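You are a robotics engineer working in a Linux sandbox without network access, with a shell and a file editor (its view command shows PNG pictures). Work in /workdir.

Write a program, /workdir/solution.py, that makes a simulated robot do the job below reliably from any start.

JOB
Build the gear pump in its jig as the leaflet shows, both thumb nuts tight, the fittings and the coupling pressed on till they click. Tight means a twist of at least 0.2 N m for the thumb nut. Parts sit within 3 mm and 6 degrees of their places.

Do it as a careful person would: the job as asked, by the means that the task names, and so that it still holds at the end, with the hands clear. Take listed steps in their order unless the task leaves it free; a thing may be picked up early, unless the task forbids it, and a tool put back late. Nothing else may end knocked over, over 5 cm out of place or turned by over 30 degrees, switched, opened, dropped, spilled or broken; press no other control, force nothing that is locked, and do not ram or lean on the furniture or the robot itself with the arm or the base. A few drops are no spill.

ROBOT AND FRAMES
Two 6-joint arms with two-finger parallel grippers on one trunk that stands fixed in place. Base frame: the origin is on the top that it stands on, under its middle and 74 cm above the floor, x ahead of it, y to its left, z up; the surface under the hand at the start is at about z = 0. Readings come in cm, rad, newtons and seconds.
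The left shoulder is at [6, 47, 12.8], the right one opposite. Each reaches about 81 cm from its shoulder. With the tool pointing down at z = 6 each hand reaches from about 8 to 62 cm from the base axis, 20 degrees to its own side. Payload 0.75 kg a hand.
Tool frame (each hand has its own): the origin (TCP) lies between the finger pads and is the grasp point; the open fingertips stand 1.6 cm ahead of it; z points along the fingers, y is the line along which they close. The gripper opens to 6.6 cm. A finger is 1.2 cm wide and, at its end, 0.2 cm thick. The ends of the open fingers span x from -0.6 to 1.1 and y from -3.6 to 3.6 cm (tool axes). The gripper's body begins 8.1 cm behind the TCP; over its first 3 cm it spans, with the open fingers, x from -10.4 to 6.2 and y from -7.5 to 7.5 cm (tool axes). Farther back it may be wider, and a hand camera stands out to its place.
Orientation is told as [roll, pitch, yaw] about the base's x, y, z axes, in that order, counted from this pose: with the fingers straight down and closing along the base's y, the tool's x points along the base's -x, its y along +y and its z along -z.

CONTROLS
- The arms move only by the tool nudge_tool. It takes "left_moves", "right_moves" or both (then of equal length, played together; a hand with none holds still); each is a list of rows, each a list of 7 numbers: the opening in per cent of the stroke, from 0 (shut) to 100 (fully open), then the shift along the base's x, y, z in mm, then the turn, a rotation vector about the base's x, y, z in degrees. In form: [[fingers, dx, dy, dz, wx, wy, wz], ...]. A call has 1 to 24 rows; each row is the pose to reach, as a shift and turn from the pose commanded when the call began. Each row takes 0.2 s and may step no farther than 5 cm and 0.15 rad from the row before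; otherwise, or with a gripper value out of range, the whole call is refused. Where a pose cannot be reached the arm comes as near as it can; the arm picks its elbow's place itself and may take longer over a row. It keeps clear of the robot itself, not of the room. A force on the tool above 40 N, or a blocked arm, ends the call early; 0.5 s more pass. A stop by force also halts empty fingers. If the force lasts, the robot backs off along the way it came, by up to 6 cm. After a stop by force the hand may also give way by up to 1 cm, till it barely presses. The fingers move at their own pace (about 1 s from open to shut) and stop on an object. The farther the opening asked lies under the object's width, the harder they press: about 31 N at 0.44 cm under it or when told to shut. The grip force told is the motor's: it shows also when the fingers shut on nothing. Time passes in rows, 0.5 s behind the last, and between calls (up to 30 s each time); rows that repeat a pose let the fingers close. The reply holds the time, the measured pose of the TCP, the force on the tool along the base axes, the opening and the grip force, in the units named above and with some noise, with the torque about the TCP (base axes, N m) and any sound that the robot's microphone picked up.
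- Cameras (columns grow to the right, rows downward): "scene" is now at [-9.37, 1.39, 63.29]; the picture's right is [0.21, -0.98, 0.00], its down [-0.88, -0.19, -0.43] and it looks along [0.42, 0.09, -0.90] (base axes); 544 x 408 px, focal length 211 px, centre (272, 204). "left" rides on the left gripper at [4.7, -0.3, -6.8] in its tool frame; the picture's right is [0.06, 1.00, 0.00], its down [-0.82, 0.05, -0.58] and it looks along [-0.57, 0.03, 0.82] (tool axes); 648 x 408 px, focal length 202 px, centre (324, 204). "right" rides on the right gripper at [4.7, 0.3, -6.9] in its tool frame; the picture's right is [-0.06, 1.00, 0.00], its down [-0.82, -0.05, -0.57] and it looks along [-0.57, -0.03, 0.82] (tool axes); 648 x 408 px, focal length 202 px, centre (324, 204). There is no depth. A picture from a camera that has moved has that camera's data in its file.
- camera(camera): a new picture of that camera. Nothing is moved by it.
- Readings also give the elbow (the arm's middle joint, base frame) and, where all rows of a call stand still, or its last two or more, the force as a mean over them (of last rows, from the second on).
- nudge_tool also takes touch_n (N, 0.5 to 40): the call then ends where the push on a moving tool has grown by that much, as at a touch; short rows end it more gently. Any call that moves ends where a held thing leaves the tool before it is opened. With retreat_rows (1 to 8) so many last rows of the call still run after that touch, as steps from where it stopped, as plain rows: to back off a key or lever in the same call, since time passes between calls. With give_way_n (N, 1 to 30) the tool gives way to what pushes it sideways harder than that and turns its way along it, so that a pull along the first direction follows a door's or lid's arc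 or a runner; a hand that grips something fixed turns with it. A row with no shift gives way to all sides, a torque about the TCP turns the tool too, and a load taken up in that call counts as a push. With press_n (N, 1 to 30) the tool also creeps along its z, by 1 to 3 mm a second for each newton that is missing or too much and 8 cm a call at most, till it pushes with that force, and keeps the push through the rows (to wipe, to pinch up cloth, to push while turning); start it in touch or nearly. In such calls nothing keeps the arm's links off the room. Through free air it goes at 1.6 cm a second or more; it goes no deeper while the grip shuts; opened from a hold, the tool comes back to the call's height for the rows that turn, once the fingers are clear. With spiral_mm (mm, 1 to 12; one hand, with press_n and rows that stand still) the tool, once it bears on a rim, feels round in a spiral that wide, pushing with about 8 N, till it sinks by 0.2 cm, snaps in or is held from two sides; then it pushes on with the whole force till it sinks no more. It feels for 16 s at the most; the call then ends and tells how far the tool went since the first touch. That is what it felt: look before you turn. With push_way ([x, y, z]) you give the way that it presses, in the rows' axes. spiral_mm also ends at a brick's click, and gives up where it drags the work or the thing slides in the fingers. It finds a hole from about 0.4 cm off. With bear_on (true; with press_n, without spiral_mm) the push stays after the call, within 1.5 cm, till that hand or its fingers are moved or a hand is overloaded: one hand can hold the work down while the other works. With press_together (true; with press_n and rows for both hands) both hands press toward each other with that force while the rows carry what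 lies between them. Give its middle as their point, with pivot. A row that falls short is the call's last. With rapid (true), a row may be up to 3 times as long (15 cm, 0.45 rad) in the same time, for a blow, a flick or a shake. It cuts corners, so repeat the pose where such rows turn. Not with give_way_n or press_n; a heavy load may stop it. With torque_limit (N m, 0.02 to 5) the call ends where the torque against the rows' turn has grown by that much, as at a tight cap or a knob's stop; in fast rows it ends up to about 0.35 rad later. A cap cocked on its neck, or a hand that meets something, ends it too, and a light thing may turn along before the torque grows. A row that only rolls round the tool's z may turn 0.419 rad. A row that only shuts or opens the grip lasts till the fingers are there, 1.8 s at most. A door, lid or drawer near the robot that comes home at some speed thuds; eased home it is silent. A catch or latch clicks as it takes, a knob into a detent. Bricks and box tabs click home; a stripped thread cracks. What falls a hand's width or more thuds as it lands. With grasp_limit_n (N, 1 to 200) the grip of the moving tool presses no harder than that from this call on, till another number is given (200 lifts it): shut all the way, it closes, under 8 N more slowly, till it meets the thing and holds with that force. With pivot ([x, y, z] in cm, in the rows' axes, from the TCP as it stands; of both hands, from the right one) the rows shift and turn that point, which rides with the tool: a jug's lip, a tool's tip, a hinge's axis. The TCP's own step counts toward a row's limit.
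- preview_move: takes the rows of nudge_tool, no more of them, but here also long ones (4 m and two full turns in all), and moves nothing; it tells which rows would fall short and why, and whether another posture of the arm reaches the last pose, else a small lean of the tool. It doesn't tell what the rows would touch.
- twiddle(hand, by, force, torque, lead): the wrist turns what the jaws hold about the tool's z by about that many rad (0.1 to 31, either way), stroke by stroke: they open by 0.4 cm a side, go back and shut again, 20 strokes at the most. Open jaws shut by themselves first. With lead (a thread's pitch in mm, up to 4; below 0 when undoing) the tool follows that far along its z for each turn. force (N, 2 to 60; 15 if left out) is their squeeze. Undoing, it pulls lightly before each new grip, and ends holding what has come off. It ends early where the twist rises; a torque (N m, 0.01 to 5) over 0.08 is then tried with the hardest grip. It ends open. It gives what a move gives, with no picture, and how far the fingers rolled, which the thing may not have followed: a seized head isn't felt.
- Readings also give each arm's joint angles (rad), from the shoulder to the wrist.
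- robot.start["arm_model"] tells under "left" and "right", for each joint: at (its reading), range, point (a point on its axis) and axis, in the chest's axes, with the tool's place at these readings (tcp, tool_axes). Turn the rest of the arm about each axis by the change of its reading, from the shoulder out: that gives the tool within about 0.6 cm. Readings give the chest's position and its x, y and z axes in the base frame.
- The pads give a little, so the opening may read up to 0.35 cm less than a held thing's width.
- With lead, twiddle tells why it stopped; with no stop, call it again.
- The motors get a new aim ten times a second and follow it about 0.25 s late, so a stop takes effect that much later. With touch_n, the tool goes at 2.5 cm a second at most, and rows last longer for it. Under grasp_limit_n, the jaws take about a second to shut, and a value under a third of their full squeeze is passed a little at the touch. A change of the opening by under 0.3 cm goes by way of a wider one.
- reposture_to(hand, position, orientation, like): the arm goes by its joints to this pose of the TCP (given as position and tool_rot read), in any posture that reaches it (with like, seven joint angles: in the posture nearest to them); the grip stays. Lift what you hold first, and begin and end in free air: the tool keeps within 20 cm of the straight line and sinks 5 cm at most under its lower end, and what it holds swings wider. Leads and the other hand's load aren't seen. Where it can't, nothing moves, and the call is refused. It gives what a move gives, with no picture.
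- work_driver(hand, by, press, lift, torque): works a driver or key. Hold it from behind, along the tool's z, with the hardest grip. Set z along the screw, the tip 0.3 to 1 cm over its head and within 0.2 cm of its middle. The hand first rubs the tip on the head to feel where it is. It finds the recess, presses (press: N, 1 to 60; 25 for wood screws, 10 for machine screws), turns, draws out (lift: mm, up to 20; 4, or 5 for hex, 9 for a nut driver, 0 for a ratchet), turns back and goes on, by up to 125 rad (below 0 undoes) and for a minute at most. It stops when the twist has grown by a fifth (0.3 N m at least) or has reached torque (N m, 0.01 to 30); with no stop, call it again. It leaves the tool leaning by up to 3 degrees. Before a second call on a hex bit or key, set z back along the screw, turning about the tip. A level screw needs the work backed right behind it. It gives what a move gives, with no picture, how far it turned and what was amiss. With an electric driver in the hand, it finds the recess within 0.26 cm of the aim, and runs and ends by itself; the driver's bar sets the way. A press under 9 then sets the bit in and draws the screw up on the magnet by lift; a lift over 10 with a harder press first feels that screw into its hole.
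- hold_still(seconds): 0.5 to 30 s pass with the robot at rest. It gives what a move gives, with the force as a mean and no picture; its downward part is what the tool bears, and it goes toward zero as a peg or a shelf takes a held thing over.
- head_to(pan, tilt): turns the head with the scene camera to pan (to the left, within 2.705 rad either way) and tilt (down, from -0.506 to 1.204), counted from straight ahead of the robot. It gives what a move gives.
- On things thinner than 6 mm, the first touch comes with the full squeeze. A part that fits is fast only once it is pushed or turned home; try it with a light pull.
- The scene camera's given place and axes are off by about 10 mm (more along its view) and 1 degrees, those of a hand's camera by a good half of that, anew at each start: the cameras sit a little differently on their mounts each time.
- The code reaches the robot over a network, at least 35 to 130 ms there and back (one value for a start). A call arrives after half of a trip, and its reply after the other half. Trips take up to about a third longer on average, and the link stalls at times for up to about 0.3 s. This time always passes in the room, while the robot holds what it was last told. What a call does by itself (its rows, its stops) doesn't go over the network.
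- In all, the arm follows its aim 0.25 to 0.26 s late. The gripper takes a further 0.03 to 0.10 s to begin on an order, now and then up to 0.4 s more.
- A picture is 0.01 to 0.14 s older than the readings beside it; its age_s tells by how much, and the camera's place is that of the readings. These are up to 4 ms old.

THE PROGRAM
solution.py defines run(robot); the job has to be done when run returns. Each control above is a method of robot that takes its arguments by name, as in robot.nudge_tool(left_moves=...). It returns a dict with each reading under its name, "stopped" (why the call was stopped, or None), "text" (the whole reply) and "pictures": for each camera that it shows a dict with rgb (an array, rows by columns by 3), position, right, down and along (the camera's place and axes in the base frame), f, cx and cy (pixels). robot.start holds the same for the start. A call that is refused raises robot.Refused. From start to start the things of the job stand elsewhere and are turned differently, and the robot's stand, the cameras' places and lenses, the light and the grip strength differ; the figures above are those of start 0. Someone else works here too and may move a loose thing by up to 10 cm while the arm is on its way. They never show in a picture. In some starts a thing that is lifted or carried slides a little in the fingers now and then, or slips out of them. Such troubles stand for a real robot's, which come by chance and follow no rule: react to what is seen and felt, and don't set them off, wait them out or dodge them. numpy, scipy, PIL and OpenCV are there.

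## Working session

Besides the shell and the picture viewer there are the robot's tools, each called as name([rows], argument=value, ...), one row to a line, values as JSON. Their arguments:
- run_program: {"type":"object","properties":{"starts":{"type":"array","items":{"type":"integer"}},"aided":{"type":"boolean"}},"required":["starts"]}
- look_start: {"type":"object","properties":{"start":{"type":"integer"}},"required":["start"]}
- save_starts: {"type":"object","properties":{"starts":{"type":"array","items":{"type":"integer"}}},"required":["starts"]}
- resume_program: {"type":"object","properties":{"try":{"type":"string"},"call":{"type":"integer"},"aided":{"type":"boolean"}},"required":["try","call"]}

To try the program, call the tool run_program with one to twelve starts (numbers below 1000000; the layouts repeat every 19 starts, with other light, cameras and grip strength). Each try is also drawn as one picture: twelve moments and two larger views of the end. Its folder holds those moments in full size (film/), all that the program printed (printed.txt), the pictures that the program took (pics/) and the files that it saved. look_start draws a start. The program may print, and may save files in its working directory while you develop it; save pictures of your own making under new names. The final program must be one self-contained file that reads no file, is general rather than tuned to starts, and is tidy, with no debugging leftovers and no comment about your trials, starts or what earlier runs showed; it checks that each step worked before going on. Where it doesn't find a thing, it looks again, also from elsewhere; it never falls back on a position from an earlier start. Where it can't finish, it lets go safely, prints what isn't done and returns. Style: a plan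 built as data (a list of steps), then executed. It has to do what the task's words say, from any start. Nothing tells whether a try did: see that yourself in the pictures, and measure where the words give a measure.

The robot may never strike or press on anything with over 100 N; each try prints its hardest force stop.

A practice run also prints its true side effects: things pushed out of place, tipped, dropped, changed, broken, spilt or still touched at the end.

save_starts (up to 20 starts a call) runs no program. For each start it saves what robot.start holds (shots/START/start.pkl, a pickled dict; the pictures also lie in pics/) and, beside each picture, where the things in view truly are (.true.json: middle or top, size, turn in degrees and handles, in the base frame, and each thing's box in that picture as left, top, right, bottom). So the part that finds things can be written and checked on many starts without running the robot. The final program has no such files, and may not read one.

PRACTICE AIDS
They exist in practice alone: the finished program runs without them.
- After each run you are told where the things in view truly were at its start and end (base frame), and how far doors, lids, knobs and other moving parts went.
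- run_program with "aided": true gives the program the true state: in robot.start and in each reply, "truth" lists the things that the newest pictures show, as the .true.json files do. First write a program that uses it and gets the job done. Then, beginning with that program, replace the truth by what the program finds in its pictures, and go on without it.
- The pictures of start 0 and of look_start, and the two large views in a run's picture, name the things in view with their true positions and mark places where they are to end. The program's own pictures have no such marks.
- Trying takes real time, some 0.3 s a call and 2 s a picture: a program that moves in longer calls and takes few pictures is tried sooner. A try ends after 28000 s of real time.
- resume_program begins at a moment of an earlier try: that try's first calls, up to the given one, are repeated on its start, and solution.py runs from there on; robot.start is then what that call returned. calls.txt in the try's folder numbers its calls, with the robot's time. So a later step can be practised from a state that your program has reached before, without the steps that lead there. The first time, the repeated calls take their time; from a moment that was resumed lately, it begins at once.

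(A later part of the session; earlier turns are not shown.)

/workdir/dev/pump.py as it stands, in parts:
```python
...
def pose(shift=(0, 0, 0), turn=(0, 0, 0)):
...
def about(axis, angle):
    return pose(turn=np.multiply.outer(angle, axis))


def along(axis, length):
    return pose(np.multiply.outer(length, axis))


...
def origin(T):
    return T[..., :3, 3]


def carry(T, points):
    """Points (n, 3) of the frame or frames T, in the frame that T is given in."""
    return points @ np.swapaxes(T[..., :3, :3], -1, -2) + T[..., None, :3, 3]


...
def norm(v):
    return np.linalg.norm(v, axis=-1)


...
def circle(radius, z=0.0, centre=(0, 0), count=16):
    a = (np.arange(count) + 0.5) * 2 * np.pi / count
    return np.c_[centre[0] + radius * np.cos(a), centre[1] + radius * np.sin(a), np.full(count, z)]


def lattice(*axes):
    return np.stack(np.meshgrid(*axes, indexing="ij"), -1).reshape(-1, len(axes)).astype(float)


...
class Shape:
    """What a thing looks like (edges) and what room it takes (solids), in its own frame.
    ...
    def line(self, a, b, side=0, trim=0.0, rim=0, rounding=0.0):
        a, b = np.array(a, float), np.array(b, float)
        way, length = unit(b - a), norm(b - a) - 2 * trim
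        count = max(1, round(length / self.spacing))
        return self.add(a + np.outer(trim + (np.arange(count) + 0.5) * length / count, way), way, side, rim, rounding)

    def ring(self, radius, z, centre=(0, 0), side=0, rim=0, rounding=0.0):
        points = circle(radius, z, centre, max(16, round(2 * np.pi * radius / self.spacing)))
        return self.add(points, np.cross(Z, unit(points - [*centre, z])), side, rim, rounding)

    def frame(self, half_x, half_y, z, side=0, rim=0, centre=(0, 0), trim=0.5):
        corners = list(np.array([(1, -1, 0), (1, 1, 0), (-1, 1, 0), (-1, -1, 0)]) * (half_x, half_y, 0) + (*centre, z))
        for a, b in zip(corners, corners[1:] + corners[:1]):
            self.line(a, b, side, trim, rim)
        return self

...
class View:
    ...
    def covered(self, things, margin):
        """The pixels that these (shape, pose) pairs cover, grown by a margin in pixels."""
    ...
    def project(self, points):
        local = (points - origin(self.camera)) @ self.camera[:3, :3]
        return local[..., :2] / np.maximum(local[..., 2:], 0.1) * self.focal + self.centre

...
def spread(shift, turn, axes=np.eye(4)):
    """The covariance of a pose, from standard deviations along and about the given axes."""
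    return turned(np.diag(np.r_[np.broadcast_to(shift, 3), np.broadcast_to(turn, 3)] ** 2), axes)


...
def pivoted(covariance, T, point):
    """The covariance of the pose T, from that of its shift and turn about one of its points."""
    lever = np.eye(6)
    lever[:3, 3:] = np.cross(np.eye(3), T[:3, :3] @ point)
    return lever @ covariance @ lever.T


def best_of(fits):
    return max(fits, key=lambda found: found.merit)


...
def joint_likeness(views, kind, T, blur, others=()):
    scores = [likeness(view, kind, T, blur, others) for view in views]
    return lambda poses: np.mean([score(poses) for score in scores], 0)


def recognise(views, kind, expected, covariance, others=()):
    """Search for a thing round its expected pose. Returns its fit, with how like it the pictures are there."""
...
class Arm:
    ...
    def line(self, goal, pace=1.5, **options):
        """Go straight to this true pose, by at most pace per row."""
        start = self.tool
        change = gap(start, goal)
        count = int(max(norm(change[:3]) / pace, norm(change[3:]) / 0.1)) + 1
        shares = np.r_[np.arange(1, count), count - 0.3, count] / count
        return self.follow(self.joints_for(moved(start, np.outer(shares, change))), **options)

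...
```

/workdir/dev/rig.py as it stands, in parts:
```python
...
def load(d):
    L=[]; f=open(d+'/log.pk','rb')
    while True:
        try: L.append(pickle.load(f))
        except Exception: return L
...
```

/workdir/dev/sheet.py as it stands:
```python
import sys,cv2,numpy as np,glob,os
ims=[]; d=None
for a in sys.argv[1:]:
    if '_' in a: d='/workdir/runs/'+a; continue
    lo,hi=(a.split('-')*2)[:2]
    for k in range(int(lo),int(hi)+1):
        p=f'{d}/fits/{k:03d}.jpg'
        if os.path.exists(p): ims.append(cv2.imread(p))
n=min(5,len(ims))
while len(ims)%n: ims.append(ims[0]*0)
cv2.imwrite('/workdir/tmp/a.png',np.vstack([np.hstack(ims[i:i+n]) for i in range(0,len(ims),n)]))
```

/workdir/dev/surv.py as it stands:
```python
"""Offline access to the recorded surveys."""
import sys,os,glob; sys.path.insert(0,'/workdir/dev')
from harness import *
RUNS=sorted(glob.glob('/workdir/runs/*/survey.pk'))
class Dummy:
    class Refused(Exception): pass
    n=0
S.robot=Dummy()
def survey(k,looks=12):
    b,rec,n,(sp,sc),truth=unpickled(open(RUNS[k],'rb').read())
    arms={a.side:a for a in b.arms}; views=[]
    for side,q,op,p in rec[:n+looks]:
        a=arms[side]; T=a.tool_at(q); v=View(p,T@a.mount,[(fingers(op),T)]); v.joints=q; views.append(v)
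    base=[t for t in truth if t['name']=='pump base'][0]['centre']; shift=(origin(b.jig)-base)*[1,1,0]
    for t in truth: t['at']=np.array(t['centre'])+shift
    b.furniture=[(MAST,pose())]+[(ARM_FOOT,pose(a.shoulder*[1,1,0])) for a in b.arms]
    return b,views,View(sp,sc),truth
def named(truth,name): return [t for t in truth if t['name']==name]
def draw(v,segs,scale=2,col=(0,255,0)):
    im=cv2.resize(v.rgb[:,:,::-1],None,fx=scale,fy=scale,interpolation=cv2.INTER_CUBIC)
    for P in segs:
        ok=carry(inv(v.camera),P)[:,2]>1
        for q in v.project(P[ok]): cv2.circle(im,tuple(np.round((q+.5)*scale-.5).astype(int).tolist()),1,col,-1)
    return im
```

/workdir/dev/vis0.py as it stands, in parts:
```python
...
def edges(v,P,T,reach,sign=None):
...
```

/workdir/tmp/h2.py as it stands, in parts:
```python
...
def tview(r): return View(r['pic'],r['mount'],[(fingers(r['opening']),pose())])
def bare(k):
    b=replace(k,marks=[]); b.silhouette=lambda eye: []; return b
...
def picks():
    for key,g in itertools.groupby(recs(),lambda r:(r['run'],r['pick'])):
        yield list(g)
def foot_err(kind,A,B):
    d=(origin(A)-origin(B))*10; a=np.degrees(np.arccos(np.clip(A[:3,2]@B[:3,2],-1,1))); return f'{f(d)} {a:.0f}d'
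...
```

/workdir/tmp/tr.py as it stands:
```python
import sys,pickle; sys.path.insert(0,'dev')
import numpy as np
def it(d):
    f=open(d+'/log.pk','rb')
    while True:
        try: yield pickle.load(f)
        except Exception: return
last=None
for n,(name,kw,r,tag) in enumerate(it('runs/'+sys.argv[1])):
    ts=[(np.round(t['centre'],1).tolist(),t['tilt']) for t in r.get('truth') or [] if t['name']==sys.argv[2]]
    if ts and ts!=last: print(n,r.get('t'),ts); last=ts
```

```bash
cd /workdir; cat > tmp/h3.py <<'E'
from h2 import *
def gauge(views,kind,T,doubt,down,wide=False):
    k=bare(kind); pinch=pose(kind.pinch)
    creep=spread((0.04,0.01,0.04),(0.003,0.01,0.005))
    firm=recognise(views,k,T,doubt+creep)
    ds=np.arange(-0.5,1.5,0.04); shifts=along(down,ds); cands=[]
    for a in np.arange(-26,27)*0.06 if wide else np.arange(-6,7)*0.05:
        P=pinch@about(Y,a)@inv(pinch)@T; poses=shifts@P
        s=joint_likeness(views,k,P,1.0)(poses)-0.1*abs(a)-0.03*abs(ds)
        cands.append((s.max(),poses[np.argmax(s)]))
    cands=sorted(cands,key=lambda c:-c[0])[:2]
    fits=[recognise(views,k,P,doubt+pivoted(spread((0.02,0.01,0.06),(0.003,0.025,0.005)),P,carry(inv(P),kind.pinch[None])[0])) for _,P in cands]
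    return firm,best_of(fits)
if __name__=='__main__':
  rng=np.random.default_rng(0); rows=[]
  for g in picks():
    r=g[0]; k=r['k']; T,D=r['grasped']; views=[tview(x) for x in g[:int(sys.argv[1])]]; down=-r['tool'][2,:3]*[1,0,1]
    firm,slid=gauge(views,k,T,D,down)
    pin=pose(k.pinch); dz=rng.uniform(0.2,0.8)*(0.25 if k is WASHER else 1); da=rng.normal()*0.1*(rng.random()<.5)
    T2=pin@about(Y,-da)@inv(pin)@pose(-dz*down)@T
    f2,s2=gauge(views,k,T2,D,down)
    rows.append((k.name,f"{r['run'][9:]:2} {r['n']:3} {k.name[:7]:7} {firm.merit:.2f} {slid.merit-firm.merit:+.2f} {foot_err(k,slid.pose,firm.pose)} || z{dz*10:.0f} a{da*57:.0f} {foot_err(k,f2.pose,firm.pose)} {s2.merit-f2.merit:+.2f} {foot_err(k,s2.pose,firm.pose)}"))
  for _,l in sorted(rows): print(l)
E
./py tmp/h3.py 2
```

```text
10 655 bush    0.63 +0.00 [0.1 -0.0 -0.1] 0d || z6 a4 [0.8 0.1 -3.8] 4d +0.12 [0.1 -0.0 -0.1] 0d
11 382 bush    0.63 -0.00 [0.4 0.0 -0.2] 1d || z8 a10 [0.9 0.1 -5.4] 7d +0.17 [0.2 0.0 -0.1] 1d
12 429 bush    0.77 +0.02 [-0.7 -0.0 -0.1] 3d || z5 a0 [1.0 -0.1 -3.5] 3d +0.13 [-0.6 -0.0 -0.3] 3d
12 449 bush    0.69 -0.00 [0.0 -0.0 -0.0] 0d || z7 a-4 [-0.7 -0.1 -7.0] 2d +0.41 [-0.1 -0.0 0.3] 0d
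17 596 bush    0.63 +0.04 [-0.0 -0.0 0.0] 0d || z4 a-0 [1.0 0.1 -2.5] 3d +0.08 [0.1 -0.0 0.0] 0d
4  653 bush    0.67 +0.01 [-0.1 -0.0 0.2] 0d || z8 a-7 [1.3 -0.1 -6.9] 7d +0.35 [-0.1 -0.0 0.3] 0d
10 936 couplin 0.73 -0.00 [-0.1 -0.0 0.2] 0d || z7 a-7 [2.3 0.1 -6.5] 8d +0.28 [-0.1 -0.0 0.3] 0d
10 562 cover   0.78 -0.00 [-0.1 0.0 -0.0] 0d || z6 a1 [0.1 0.5 -1.5] 3d +0.20 [-0.0 -0.0 -0.0] 0d
11 250 cover   0.77 +0.00 [0.0 -0.0 -0.0] 0d || z8 a0 [-3.4 0.3 -6.5] 1d +0.65 [-0.0 -0.0 0.0] 0d
11 273 cover   0.71 +0.09 [-0.2 0.6 2.0] 2d || z5 a0 [0.1 0.9 -8.5] 1d +0.58 [-0.2 0.6 1.9] 2d
12 276 cover   0.86 +0.00 [0.0 -0.0 -0.0] 0d || z2 a-3 [0.1 0.0 -0.1] 0d +0.00 [0.0 0.0 -0.0] 0d
17 503 cover   0.82 +0.01 [0.1 0.0 -0.1] 0d || z8 a-0 [1.3 -0.5 -2.7] 3d +0.25 [-0.5 0.1 0.0] 1d
4  503 cover   0.85 +0.00 [-0.1 0.0 -0.0] 0d || z4 a-0 [0.5 -0.2 -1.0] 1d +0.02 [-0.0 0.0 -0.0] 0d
10 392 dowel   0.58 +0.04 [-0.5 0.0 1.4] 0d || z4 a6 [-0.2 -0.0 -3.6] 4d +0.19 [-0.6 0.0 1.5] 0d
10 422 dowel   0.81 -0.04 [0.1 -0.0 -1.0] 2d || z3 a-0 [0.2 -0.0 -0.9] 1d -0.02 [0.2 -0.0 -1.2] 2d
11 100 dowel   0.55 +0.03 [-0.2 0.0 -1.1] 2d || z5 a0 [1.2 -0.0 -5.3] 1d +0.21 [0.0 0.0 -1.3] 2d
11 129 dowel   0.74 -0.01 [0.0 -0.0 -1.0] 2d || z3 a8 [0.1 0.0 -3.1] 6d +0.11 [0.0 -0.0 -0.9] 2d
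12 118 dowel   0.57 -0.01 [0.0 0.0 -0.9] 1d || z3 a0 [0.3 -0.0 -1.4] 1d +0.04 [0.0 -0.0 -1.0] 2d
12 143 dowel   0.75 -0.07 [0.1 -0.0 -1.0] 2d || z7 a-8 [1.6 -0.2 -6.2] 8d +0.14 [0.1 -0.0 -1.3] 3d
17 150 dowel   0.44 +0.08 [3.3 0.4 4.4] 10d || z7 a-6 [2.9 0.1 -7.1] 7d +0.25 [-0.5 -0.0 0.7] 0d
17 211 dowel   0.78 +0.07 [-1.4 -0.0 2.1] 1d || z4 a0 [2.4 0.1 -3.5] 2d +0.18 [-1.3 -0.0 2.0] 1d
17 232 dowel   0.39 +0.11 [3.2 0.0 4.9] 10d || z8 a0 [2.4 0.2 -6.3] 2d +0.13 [-0.3 0.1 0.0] 1d
17 332 dowel   0.40 +0.02 [3.9 0.3 3.6] 10d || z6 a7 [0.7 0.4 -5.4] 5d +0.06 [0.1 -0.0 -0.6] 1d
17 381 dowel   0.53 -0.00 [-0.0 0.0 -1.4] 3d || z4 a2 [0.5 0.0 -2.7] 3d +0.04 [0.1 0.0 -1.7] 3d
4   93 dowel   0.47 +0.20 [4.4 0.1 3.1] 11d || z8 a5 [2.0 0.1 -7.3] 4d +0.26 [3.1 0.0 6.6] 12d
4  171 dowel   0.42 +0.00 [-0.7 -0.0 -1.6] 4d || z7 a0 [-0.7 0.0 -7.4] 1d +0.10 [-3.7 0.0 -12.1] 5d
10 455 drive g 0.33 -0.03 [-5.8 0.4 3.1] 10d || z6 a0 [1.5 0.2 -4.1] 0d +0.09 [-0.1 0.1 -0.6] 1d
11 157 drive g 0.66 -0.00 [-0.1 0.0 -0.0] 0d || z3 a0 [0.0 -0.0 -0.6] 0d -0.00 [0.1 -0.0 -0.5] 0d
12 171 drive g 0.69 -0.01 [0.0 0.0 -0.1] 0d || z7 a6 [-4.6 -0.2 -3.6] 8d +0.45 [0.0 0.0 -0.1] 0d
17 409 drive g 0.44 +0.03 [-5.0 -0.2 4.0] 7d || z7 a-0 [0.6 0.0 -4.2] 2d +0.07 [-0.2 -0.0 0.4] 0d
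4  349 drive g 0.52 +0.01 [-4.9 -0.4 3.9] 7d || z8 a-0 [0.9 0.2 -5.1] 2d +0.21 [-5.9 -0.3 3.4] 10d
10 521 housing 0.71 +0.00 [0.0 0.0 -0.0] 0d || z6 a-1 [0.5 0.5 -5.1] 2d +0.45 [0.0 0.0 -0.1] 0d
11 211 housing 0.80 +0.00 [0.0 -0.0 -0.0] 0d || z5 a0 [-0.1 -0.0 -0.2] 1d -0.00 [0.0 -0.0 -0.0] 0d
12 239 housing 0.80 +0.00 [-0.2 0.1 0.1] 1d || z2 a0 [-0.1 -0.0 -0.1] 0d +0.02 [0.0 0.0 0.0] 0d
17 465 housing 0.80 -0.01 [0.3 -0.1 -0.1] 1d || z6 a0 [1.3 -0.5 -2.0] 3d +0.25 [0.4 -0.1 -0.1] 1d
4  417 housing 0.78 +0.01 [-1.1 -0.0 0.2] 0d || z6 a-6 [0.7 0.0 -3.1] 4d +0.33 [0.0 0.0 0.0] 0d
10  64 idler a 0.52 -0.00 [0.1 0.0 -0.4] 0d || z6 a-1 [1.1 0.1 -2.8] 1d +0.02 [0.1 0.0 -0.2] 0d
10 177 idler a 0.69 +0.09 [0.9 -0.0 -1.6] 6d || z2 a-0 [-0.0 -0.0 -0.1] 0d +0.07 [0.9 -0.0 -1.6] 6d
10 198 idler a 0.41 +0.01 [0.3 0.0 -1.0] 1d || z6 a0 [1.0 0.2 -4.0] 2d +0.01 [0.3 0.0 -1.1] 1d
10 300 idler a 0.60 +0.16 [-2.0 0.2 -0.5] 5d || z8 a-4 [5.8 -0.1 -3.7] 7d +0.29 [-2.8 0.2 0.8] 5d
10 334 idler a 0.75 +0.13 [-3.7 0.1 5.4] 1d || z7 a-0 [4.1 -0.1 -5.7] 2d +0.34 [-3.5 0.1 5.1] 1d
10 359 idler a 0.37 +0.05 [5.4 0.0 0.4] 10d || z3 a-0 [0.6 0.1 -1.8] 1d +0.06 [5.0 0.0 1.2] 10d
11  71 idler a 0.77 -0.00 [0.1 -0.0 -0.4] 0d || z4 a-7 [1.4 -0.1 -4.4] 6d +0.35 [0.1 -0.0 -0.3] 0d
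12  65 idler a 0.55 +0.01 [0.0 0.0 -0.3] 0d || z7 a-0 [1.5 -0.0 -3.7] 1d +0.06 [0.2 -0.0 -0.6] 0d
17 118 idler a 0.37 +0.01 [-0.0 -0.0 -0.4] 0d || z4 a0 [1.0 0.1 -2.7] 1d +0.06 [-3.1 -0.2 7.8] 9d
4   65 idler a 0.59 +0.00 [0.0 -0.0 -0.3] 0d || z7 a0 [-1.4 0.0 -7.5] 0d +0.22 [0.0 -0.0 -0.4] 0d
10 481 idler g 0.64 +0.00 [-0.1 -0.0 0.2] 0d || z8 a-0 [2.7 0.3 -5.8] 2d +0.29 [-0.1 -0.0 0.3] 0d
11 181 idler g 0.57 +0.01 [-0.1 -0.0 0.2] 0d || z5 a-4 [1.4 0.1 -2.0] 1d +0.03 [-0.1 0.0 0.1] 0d
12 205 idler g 0.71 +0.00 [0.0 0.0 -0.0] 0d || z5 a0 [0.4 -0.0 -0.9] 0d +0.03 [-0.0 -0.0 0.0] 0d
17 434 idler g 0.59 -0.01 [0.4 0.0 -0.6] 1d || z2 a-5 [1.0 0.1 -1.1] 2d -0.00 [0.4 0.0 -0.4] 1d
4  378 idler g 0.54 -0.00 [-0.2 -0.0 0.3] 0d || z7 a-11 [-0.3 0.2 -8.4] 12d +0.50 [-0.2 -0.0 0.3] 0d
10 870 inlet f 0.54 -0.01 [0.0 0.0 -0.5] 1d || z3 a-0 [0.7 0.1 -1.9] 1d +0.01 [0.1 0.0 -0.7] 1d
10 905 outlet  0.55 +0.01 [-0.2 0.0 0.4] 0d || z4 a2 [0.7 0.2 -3.4] 2d +0.07 [-0.2 -0.0 0.6] 0d
10 721 thumb n 0.64 +0.00 [-0.0 -0.0 0.1] 0d || z7 a0 [1.0 -0.1 -3.6] 3d +0.20 [0.0 0.0 0.1] 0d
10 795 thumb n 0.64 +0.01 [-0.4 -0.0 0.1] 1d || z3 a0 [0.3 -0.0 -0.8] 1d +0.05 [-0.3 -0.0 0.0] 1d
10 599 washer  0.62 -0.02 [0.2 -0.1 -0.5] 2d || z1 a-0 [1.0 0.0 -1.4] 0d +0.02 [0.2 -0.1 -0.4] 2d
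10 629 washer  0.49 +0.00 [0.2 0.0 -0.3] 0d || z1 a-7 [0.8 0.1 -1.3] 6d +0.02 [0.2 0.0 -0.3] 1d
11 311 washer  0.56 +0.01 [0.1 0.0 -0.1] 2d || z1 a-0 [0.2 0.0 -0.5] 0d +0.03 [0.1 -0.0 -0.1] 2d
11 337 washer  0.59 +0.02 [-0.2 -0.0 0.4] 2d || z2 a0 [0.7 0.0 -1.4] 0d +0.06 [-0.3 -0.0 0.6] 0d
12 313 washer  0.62 +0.00 [-0.0 -0.0 -0.0] 1d || z2 a0 [0.2 0.0 -0.4] 0d -0.01 [-0.1 0.0 0.1] 2d
12 372 washer  0.56 -0.00 [0.2 0.0 -0.3] 0d || z1 a8 [-0.1 0.1 0.2] 6d +0.01 [-0.0 0.0 0.1] 2d
12 404 washer  0.66 -0.00 [-0.0 -0.0 0.1] 0d || z1 a0 [0.3 -0.0 -0.5] 0d +0.00 [-0.1 -0.0 0.2] 0d
17 546 washer  0.62 -0.01 [0.5 0.0 -0.8] 3d || z1 a-1 [0.2 0.0 -0.4] 1d -0.01 [0.3 0.0 -0.5] 1d
17 571 washer  0.57 +0.00 [0.2 -0.0 -0.3] 2d || z1 a0 [0.3 0.0 -0.6] 0d +0.02 [0.2 -0.0 -0.3] 2d
4  543 washer  0.48 +0.00 [-0.0 -0.0 0.0] 0d || z1 a0 [0.4 0.0 -0.6] 0d +0.01 [-0.1 0.0 0.1] 2d
4  570 washer  0.56 +0.02 [0.1 -0.0 -0.2] 2d || z1 a-0 [0.3 -0.0 -0.5] 0d +0.05 [0.1 0.0 -0.2] 2d
4  630 washer  0.58 -0.00 [-0.3 -0.0 0.5] 0d || z1 a-0 [0.4 0.1 -0.8] 0d +0.02 [-0.1 0.0 0.2] 1d
```

```bash
cd /workdir; grep -n -A42 "c15[0-9] INSPECT\|c16[0-9] INSPECT" runs/026_start0/dbg.txt | grep -v "spot " | cut -c1-180 | tail -44; ./py tmp/tr.py 026_start0 'idler axle' | head -20
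```

```text
85:  #35 c152 INSPECT idler axle at [41.5 14.5 0.0] -> [44.9 14.8 0.8] merit 0.87 sup 0.42 n188 err [222.9 68.7 -8.6] tilt 98/54 cpu 91
87:  #38 c160 INSPECT idler axle at [19.5 8.0 0.0] -> [19.2 8.0 0.4] merit 1.39 sup 0.82 n188 err [-0.9 -0.8 1.5] tilt 53/54 cpu 100
88-  hold idler axle [19.2 8.0 0.4] -> [26.3 2.6 1.8] left 6.9 leans 31 22 yaws 0 -89
89-  #39 c164 measure idler axle [-0.3 1.0 0.2 -0.2 -0.9 -0.1] n78 merit 0.72 err [-1.3 0.2 1.9] tilt 52/54
90-  hold idler axle [19.2 8.1 0.4] -> [26.3 2.6 1.8] left 6.5 leans 30 22 yaws -1 -89
91-  #40 c167 measure idler axle [0.1 0.2 -0.1 0.0 0.2 0.0] n78 merit 1.00 err [-1.2 0.4 1.7] tilt 52/54
92-  c169 settle [0.7 0.4 -7.0 -0.1 0.1 -0.1]
93-  c171 lower [-0.8 -0.4 6.9 0.1 -0.2 0.1] z 2.75 F [4.6 -7.9 10.1] w 2.83
94-TROUBLE c173 the idler axle was missed by the fingers
95-== c173 recover t 440 cpu 101 03:58
96-  #43 c181 INSPECT idler axle at [20.7 7.9 1.6] -> [19.2 8.1 0.4] merit 1.28 sup 0.83 n228 err [-1.1 0.4 1.2] tilt 53/54 cpu 114
97-  hold idler axle [19.2 8.1 0.4] -> [26.3 2.6 1.8] left 5.8 leans 31 22 yaws -6 -179
98-  #44 c183 measure idler axle [-0.4 0.1 0.1 -0.0 -0.4 -0.0] n78 merit 0.65 err [-1.6 0.4 1.5] tilt 53/54
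99-  hold idler axle [19.1 8.1 0.4] -> [26.3 2.6 1.8] left 5.4 leans 30 22 yaws -6 -179
100-  #45 c186 measure idler axle [0.2 0.0 -0.1 0.0 0.0 0.0] n78 merit 0.96 err [-1.4 0.5 1.3] tilt 53/54
101-  c187 settle [0.3 -0.0 -10.4 -0.1 0.0 -0.4]
102-  c189 lower [-0.4 -0.5 10.6 -0.0 0.1 0.8] z 3.07 F [2.8 1.1 13.6] w 2.85
103-TROUBLE c191 the idler axle was missed by the fingers
104-== c191 recover t 484 cpu 115 03:59
105-  #48 c200 INSPECT idler axle at [20.6 7.9 1.5] -> [22.2 7.6 2.6] merit 1.21 sup 0.57 n206 err [-0.8 -0.5 1.0] tilt 127/54 cpu 125
106-  hold idler axle [19.2 8.0 0.4] -> [26.3 2.6 1.8] left 7.8 leans 23 30 yaws -7 -104
107-  #49 c203 measure idler axle [-0.6 0.8 0.3 -0.2 -0.5 0.1] n78 merit 0.68 err [-1.5 0.4 1.5] tilt 53/54
108-  hold idler axle [19.1 8.1 0.4] -> [26.3 2.6 1.8] left 7.3 leans 30 22 yaws -6 -104
109-  #50 c206 measure idler axle [0.1 -0.1 -0.2 0.0 0.1 -0.0] n78 merit 0.93 err [-1.4 0.3 1.3] tilt 53/54
110-  c209 settle [0.3 1.4 -10.7 0.4 0.3 -0.1]
111-  c211 lower [-0.3 -0.5 10.1 -0.1 -0.7 0.2] z 3.03 F [0.4 -3.7 10.4] w 2.76
112-TROUBLE c213 the idler axle was missed by the fingers
113-== c213 recover t 539 cpu 126 04:00
114-  #53 c222 INSPECT idler axle at [20.6 7.9 1.5] -> [19.1 7.9 0.4] merit 0.96 sup 0.55 n234 err [-1.4 -1.5 1.6] tilt 53/54 cpu 137
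115-  hold idler axle [19.1 7.9 0.4] -> [26.3 2.6 1.8] left 7.5 leans 23 30 yaws -13 -179
116-  #54 c225 measure idler axle [0.1 1.6 -0.2 -0.1 -0.1 0.1] n78 merit 0.64 err [-1.4 0.1 1.5] tilt 53/54
117-  hold idler axle [19.1 8.1 0.4] -> [26.3 2.6 1.8] left 7.6 leans 31 22 yaws 2 -44
118-  #55 c228 measure idler axle [0.0 0.2 0.2 -0.0 0.1 0.0] n78 merit 0.93 err [-1.4 0.4 1.7] tilt 53/54
119-  c231 settle [1.0 0.4 -6.0 -0.1 0.3 0.2]
120-  c234 lower [-0.4 -0.5 5.2 0.4 -1.2 0.2] z 2.58 F [3.4 -5.3 8.6] w 2.8
121-TROUBLE c236 the idler axle was missed by the fingers
122-== c236 recover t 597 cpu 138 04:01
123-  #58 c244 INSPECT idler axle at [20.6 7.9 1.6] -> [19.1 7.9 0.4] merit 0.91 sup 0.43 n234 err [-1.0 -0.9 0.9] tilt 55/54 cpu 148
125-  #61 c264 INSPECT idler axle at [20.0 8.0 0.0] -> [19.2 8.0 0.3] merit 1.15 sup 0.64 n228 err [-1.0 -0.8 0.5] tilt 54/54 cpu 158
126-  hold idler axle [19.2 8.0 0.3] -> [26.3 2.6 1.8] left 6.4 leans 32 22 yaws -1 -149
127-  #62 c267 measure idler axle [-0.7 1.3 0.4 -0.0 -0.5 -0.2] n78 merit 0.72 err [-1.7 0.4 1.0] tilt 54/54
128-  hold idler axle [19.1 8.1 0.4] -> [26.3 2.6 1.8] left 5.9 leans 31 22 yaws -1 -149
129-  #63 c270 measure idler axle [0.1 0.1 0.2 -0.0 -0.2 -0.0] n78 merit 0.89 err [-1.7 0.5 1.3] tilt 53/54
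0 0.0 [([21.0, 7.7, 1.4], 54)]
```

```bash
cd /workdir; ./py dev/sheet.py 026_start0 36-45; ./py -c "
import json
for t in json.load(open('shots/0/pics/000_scene.true.json'))['things']: print(t['name'],t['centre'],t.get('size'),t['yaw'],t['tilt'])"
```

```text
idler axle [21.0, 7.7, 1.4] [1.0, 1.0, 3.8] -87.0 54
drive gear [36.7, 4.3, 3.1] [3.5, 3.5, 6.2] -93.0 0
idler gear [2.2, -13.2, 0.7] [3.5, 3.5, 1.4] -126.0 0
gear housing [23.9, 28.2, 0.8] [13.4, 5.4, 1.5] -60.0 0
pump cover [39.7, 25.8, 0.6] [13.4, 5.4, 1.2] 114.0 0
flanged bush [35.5, -23.6, 1.0] [2.2, 2.2, 2.0] 72.0 0
inlet fitting [31.4, -1.4, 2.4] [1.3, 1.3, 3.1] 0.0 0
thumb nut [11.1, -29.9, 1.2] [2.7, 2.7, 2.4] -27.0 0
thumb nut [35.5, -8.7, 1.2] [2.7, 2.7, 2.4] -40.0 0
drive coupling [36.1, -1.5, 1.5] [2.5, 2.5, 3.0] 149.0 0
pump leaflet [51.9, -5.9, 13.3] [42.0, 19.3, 26.5] -88.0 0
pump base [26.5, 4.0, 3.8] [13.4, 5.4, 5.9] -90.0 0
fitting block [16.0, -18.5, 0.9] [14.0, 4.6, 1.8] -90.0 0
ribbed rest [12.2, -4.9, 0.6] [9.0, 3.6, 1.2] -115.0 0
shaft block [8.4, 22.1, 0.9] [17.6, 4.6, 1.8] -120.0 0
pump carton [55.5, -41.0, 5.5] [20.0, 14.0, 11.0] -95.0 0
```

View /workdir/tmp/a.png

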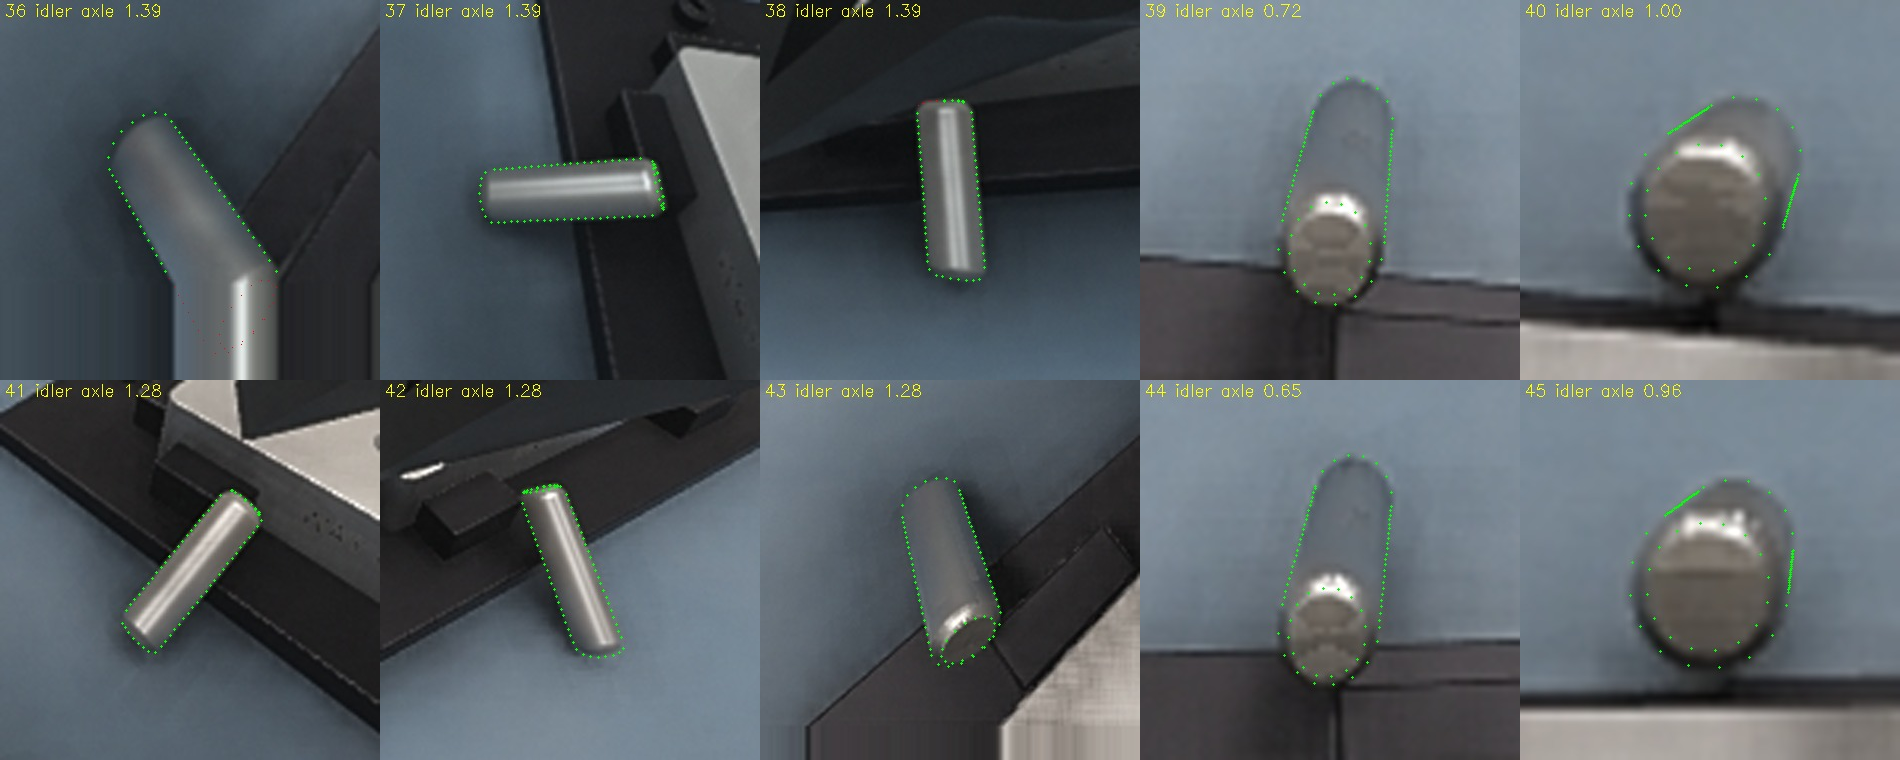

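```bash
cd /workdir; cat > tmp/j1.py <<'E'
from surv import *
b,views,scene,truth=survey(int(sys.argv[1]),0)
ims=[]
for z in map(float,sys.argv[2:]):
    g=lattice(np.arange(-6,6,0.025),np.arange(-12,12,0.025),[z]); P=carry(b.jig,g); acc=[]
    for v in views:
        px=v.project(P).reshape(480,960,2).astype(np.float32)
        im=cv2.remap(v.rgb,px[...,0],px[...,1],cv2.INTER_CUBIC).astype(np.float32)
        bad=cv2.remap(v.covered(v.blockers,3).astype(np.float32),px[...,0],px[...,1],cv2.INTER_NEAREST,borderValue=1)>0
        im[bad]=np.nan; acc.append(im)
    im=np.nanmean(acc,0); im=(255*np.clip(im/130,0,1)**0.8).astype(np.uint8)[:,:,::-1].copy()
    for x in range(-6,7): cv2.line(im,(0,int((x+6)*40)),(8,int((x+6)*40)),(0,255,255)); cv2.putText(im,str(x),(10,int((x+6)*40)+4),0,.4,(0,255,255))
    for y in range(-12,13): cv2.line(im,(int((y+12)*40),0),(int((y+12)*40),8),(0,255,255)); cv2.putText(im,str(y),(int((y+12)*40)-6,20),0,.4,(0,255,255))
    cv2.putText(im,f'z={z}',(40,60),0,.7,(0,0,255)); ims.append(im)
cv2.imwrite('tmp/a.png',np.vstack([np.hstack(ims[:2]),np.hstack(ims[2:])]))
E
./py tmp/j1.py 3 1.1 1.6 2.0 2.4 2>/dev/null
```

```text
(no output)
```

View /workdir/tmp/a.png

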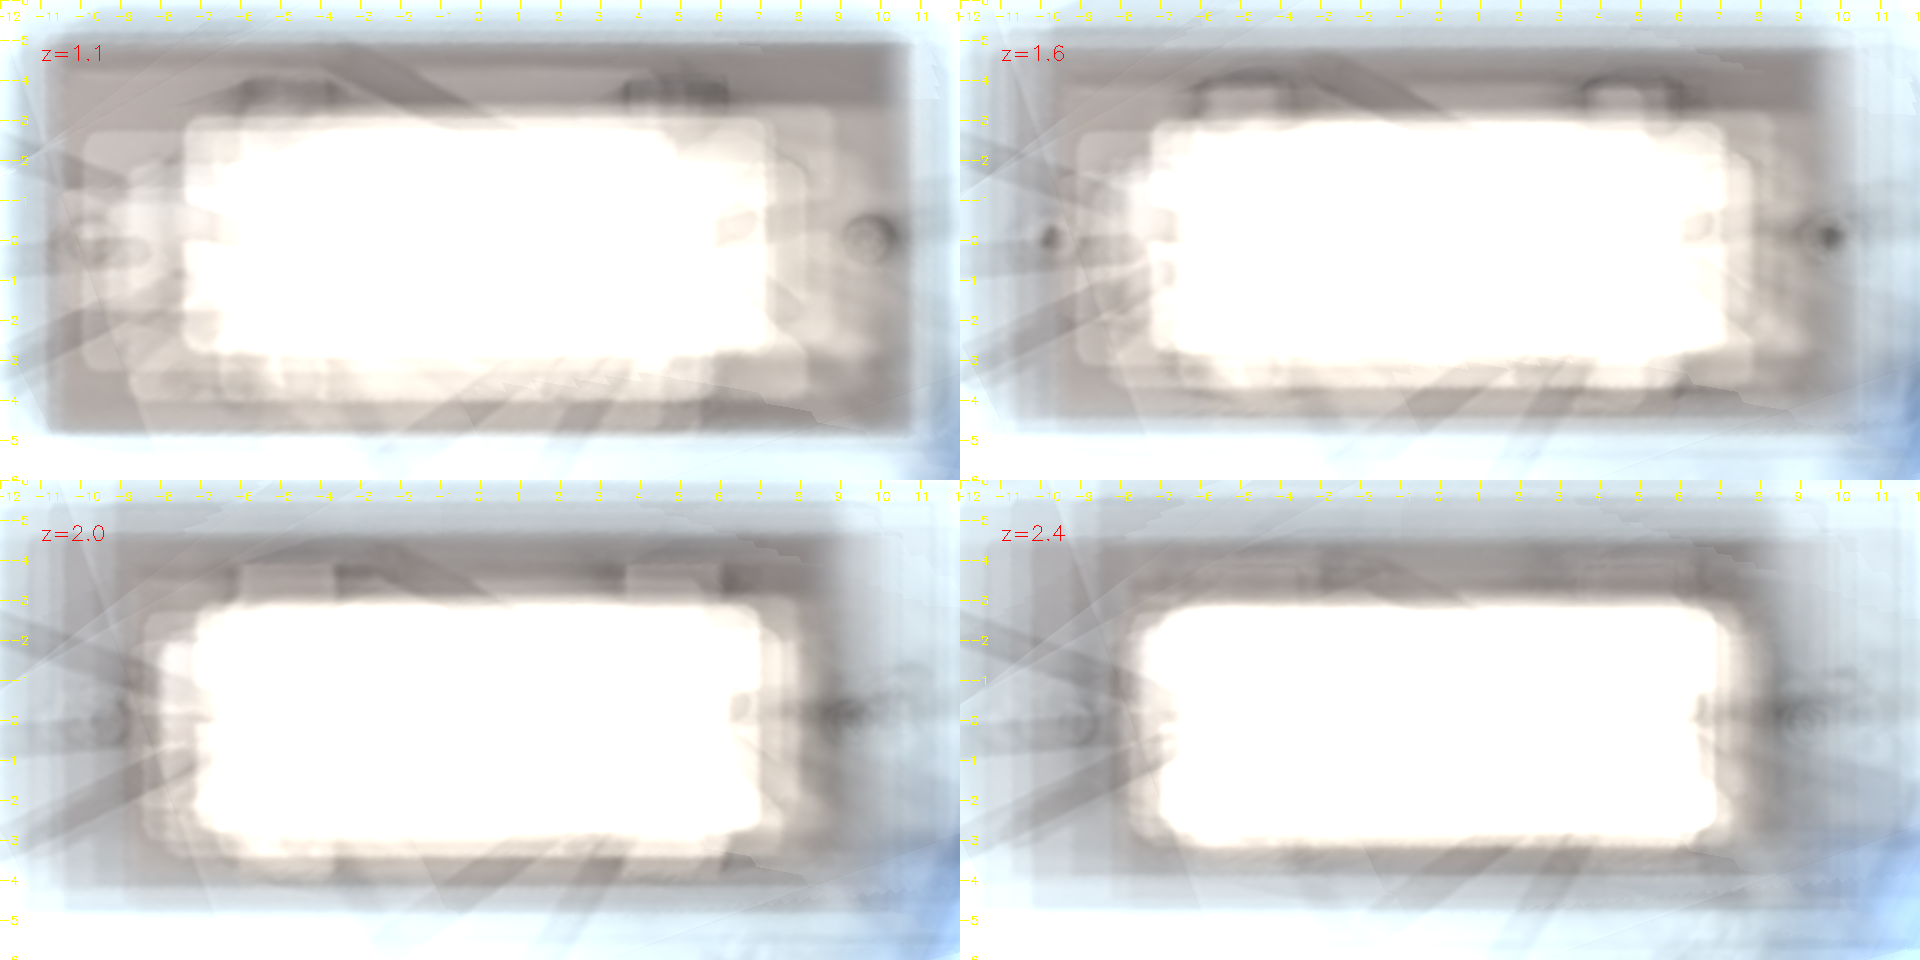

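```bash
cd /workdir; cat > tmp/j2.py <<'E'
from surv import *
b,views,scene,truth=survey(int(sys.argv[1]),0)
s=Shape(0.2)
for c in lattice((-3.35,3.35),(-4.8,4.8)): s.frame(0.6,1.2,2.0,centre=c,trim=0)
for c in ((0,7.35),(0,-7.35)): s.frame(1.2,0.6,2.0,centre=c,trim=0)
for c in ((0,9.7),(0,-9.7)): s.ring(0.6,1.3,c)
ims=[]
for v in sorted(views,key=lambda v:norm(origin(v.camera)-origin(b.jig)))[:6]:
    u=np.round(v.project(origin(b.jig)+2*Z)); R=130
    im=cv2.resize(cv2.getRectSubPix(v.rgb[:,:,::-1].copy(),(2*R,2*R),tuple(u+.5)),(650,650),interpolation=cv2.INTER_CUBIC)
    im=(255*(im/255.)**0.55).astype(np.uint8)
    for q in v.project(carry(b.jig,s.edges[:,:3])): cv2.circle(im,tuple(np.round((q-u-.5+R)*2.5-.5).astype(int).tolist()),0,(0,255,0),-1)
    ims.append(im)
cv2.imwrite('tmp/a.png',np.vstack([np.hstack(ims[:3]),np.hstack(ims[3:])]))
E
./py tmp/j2.py 3 2>/dev/null
```

```text
(no output)
```

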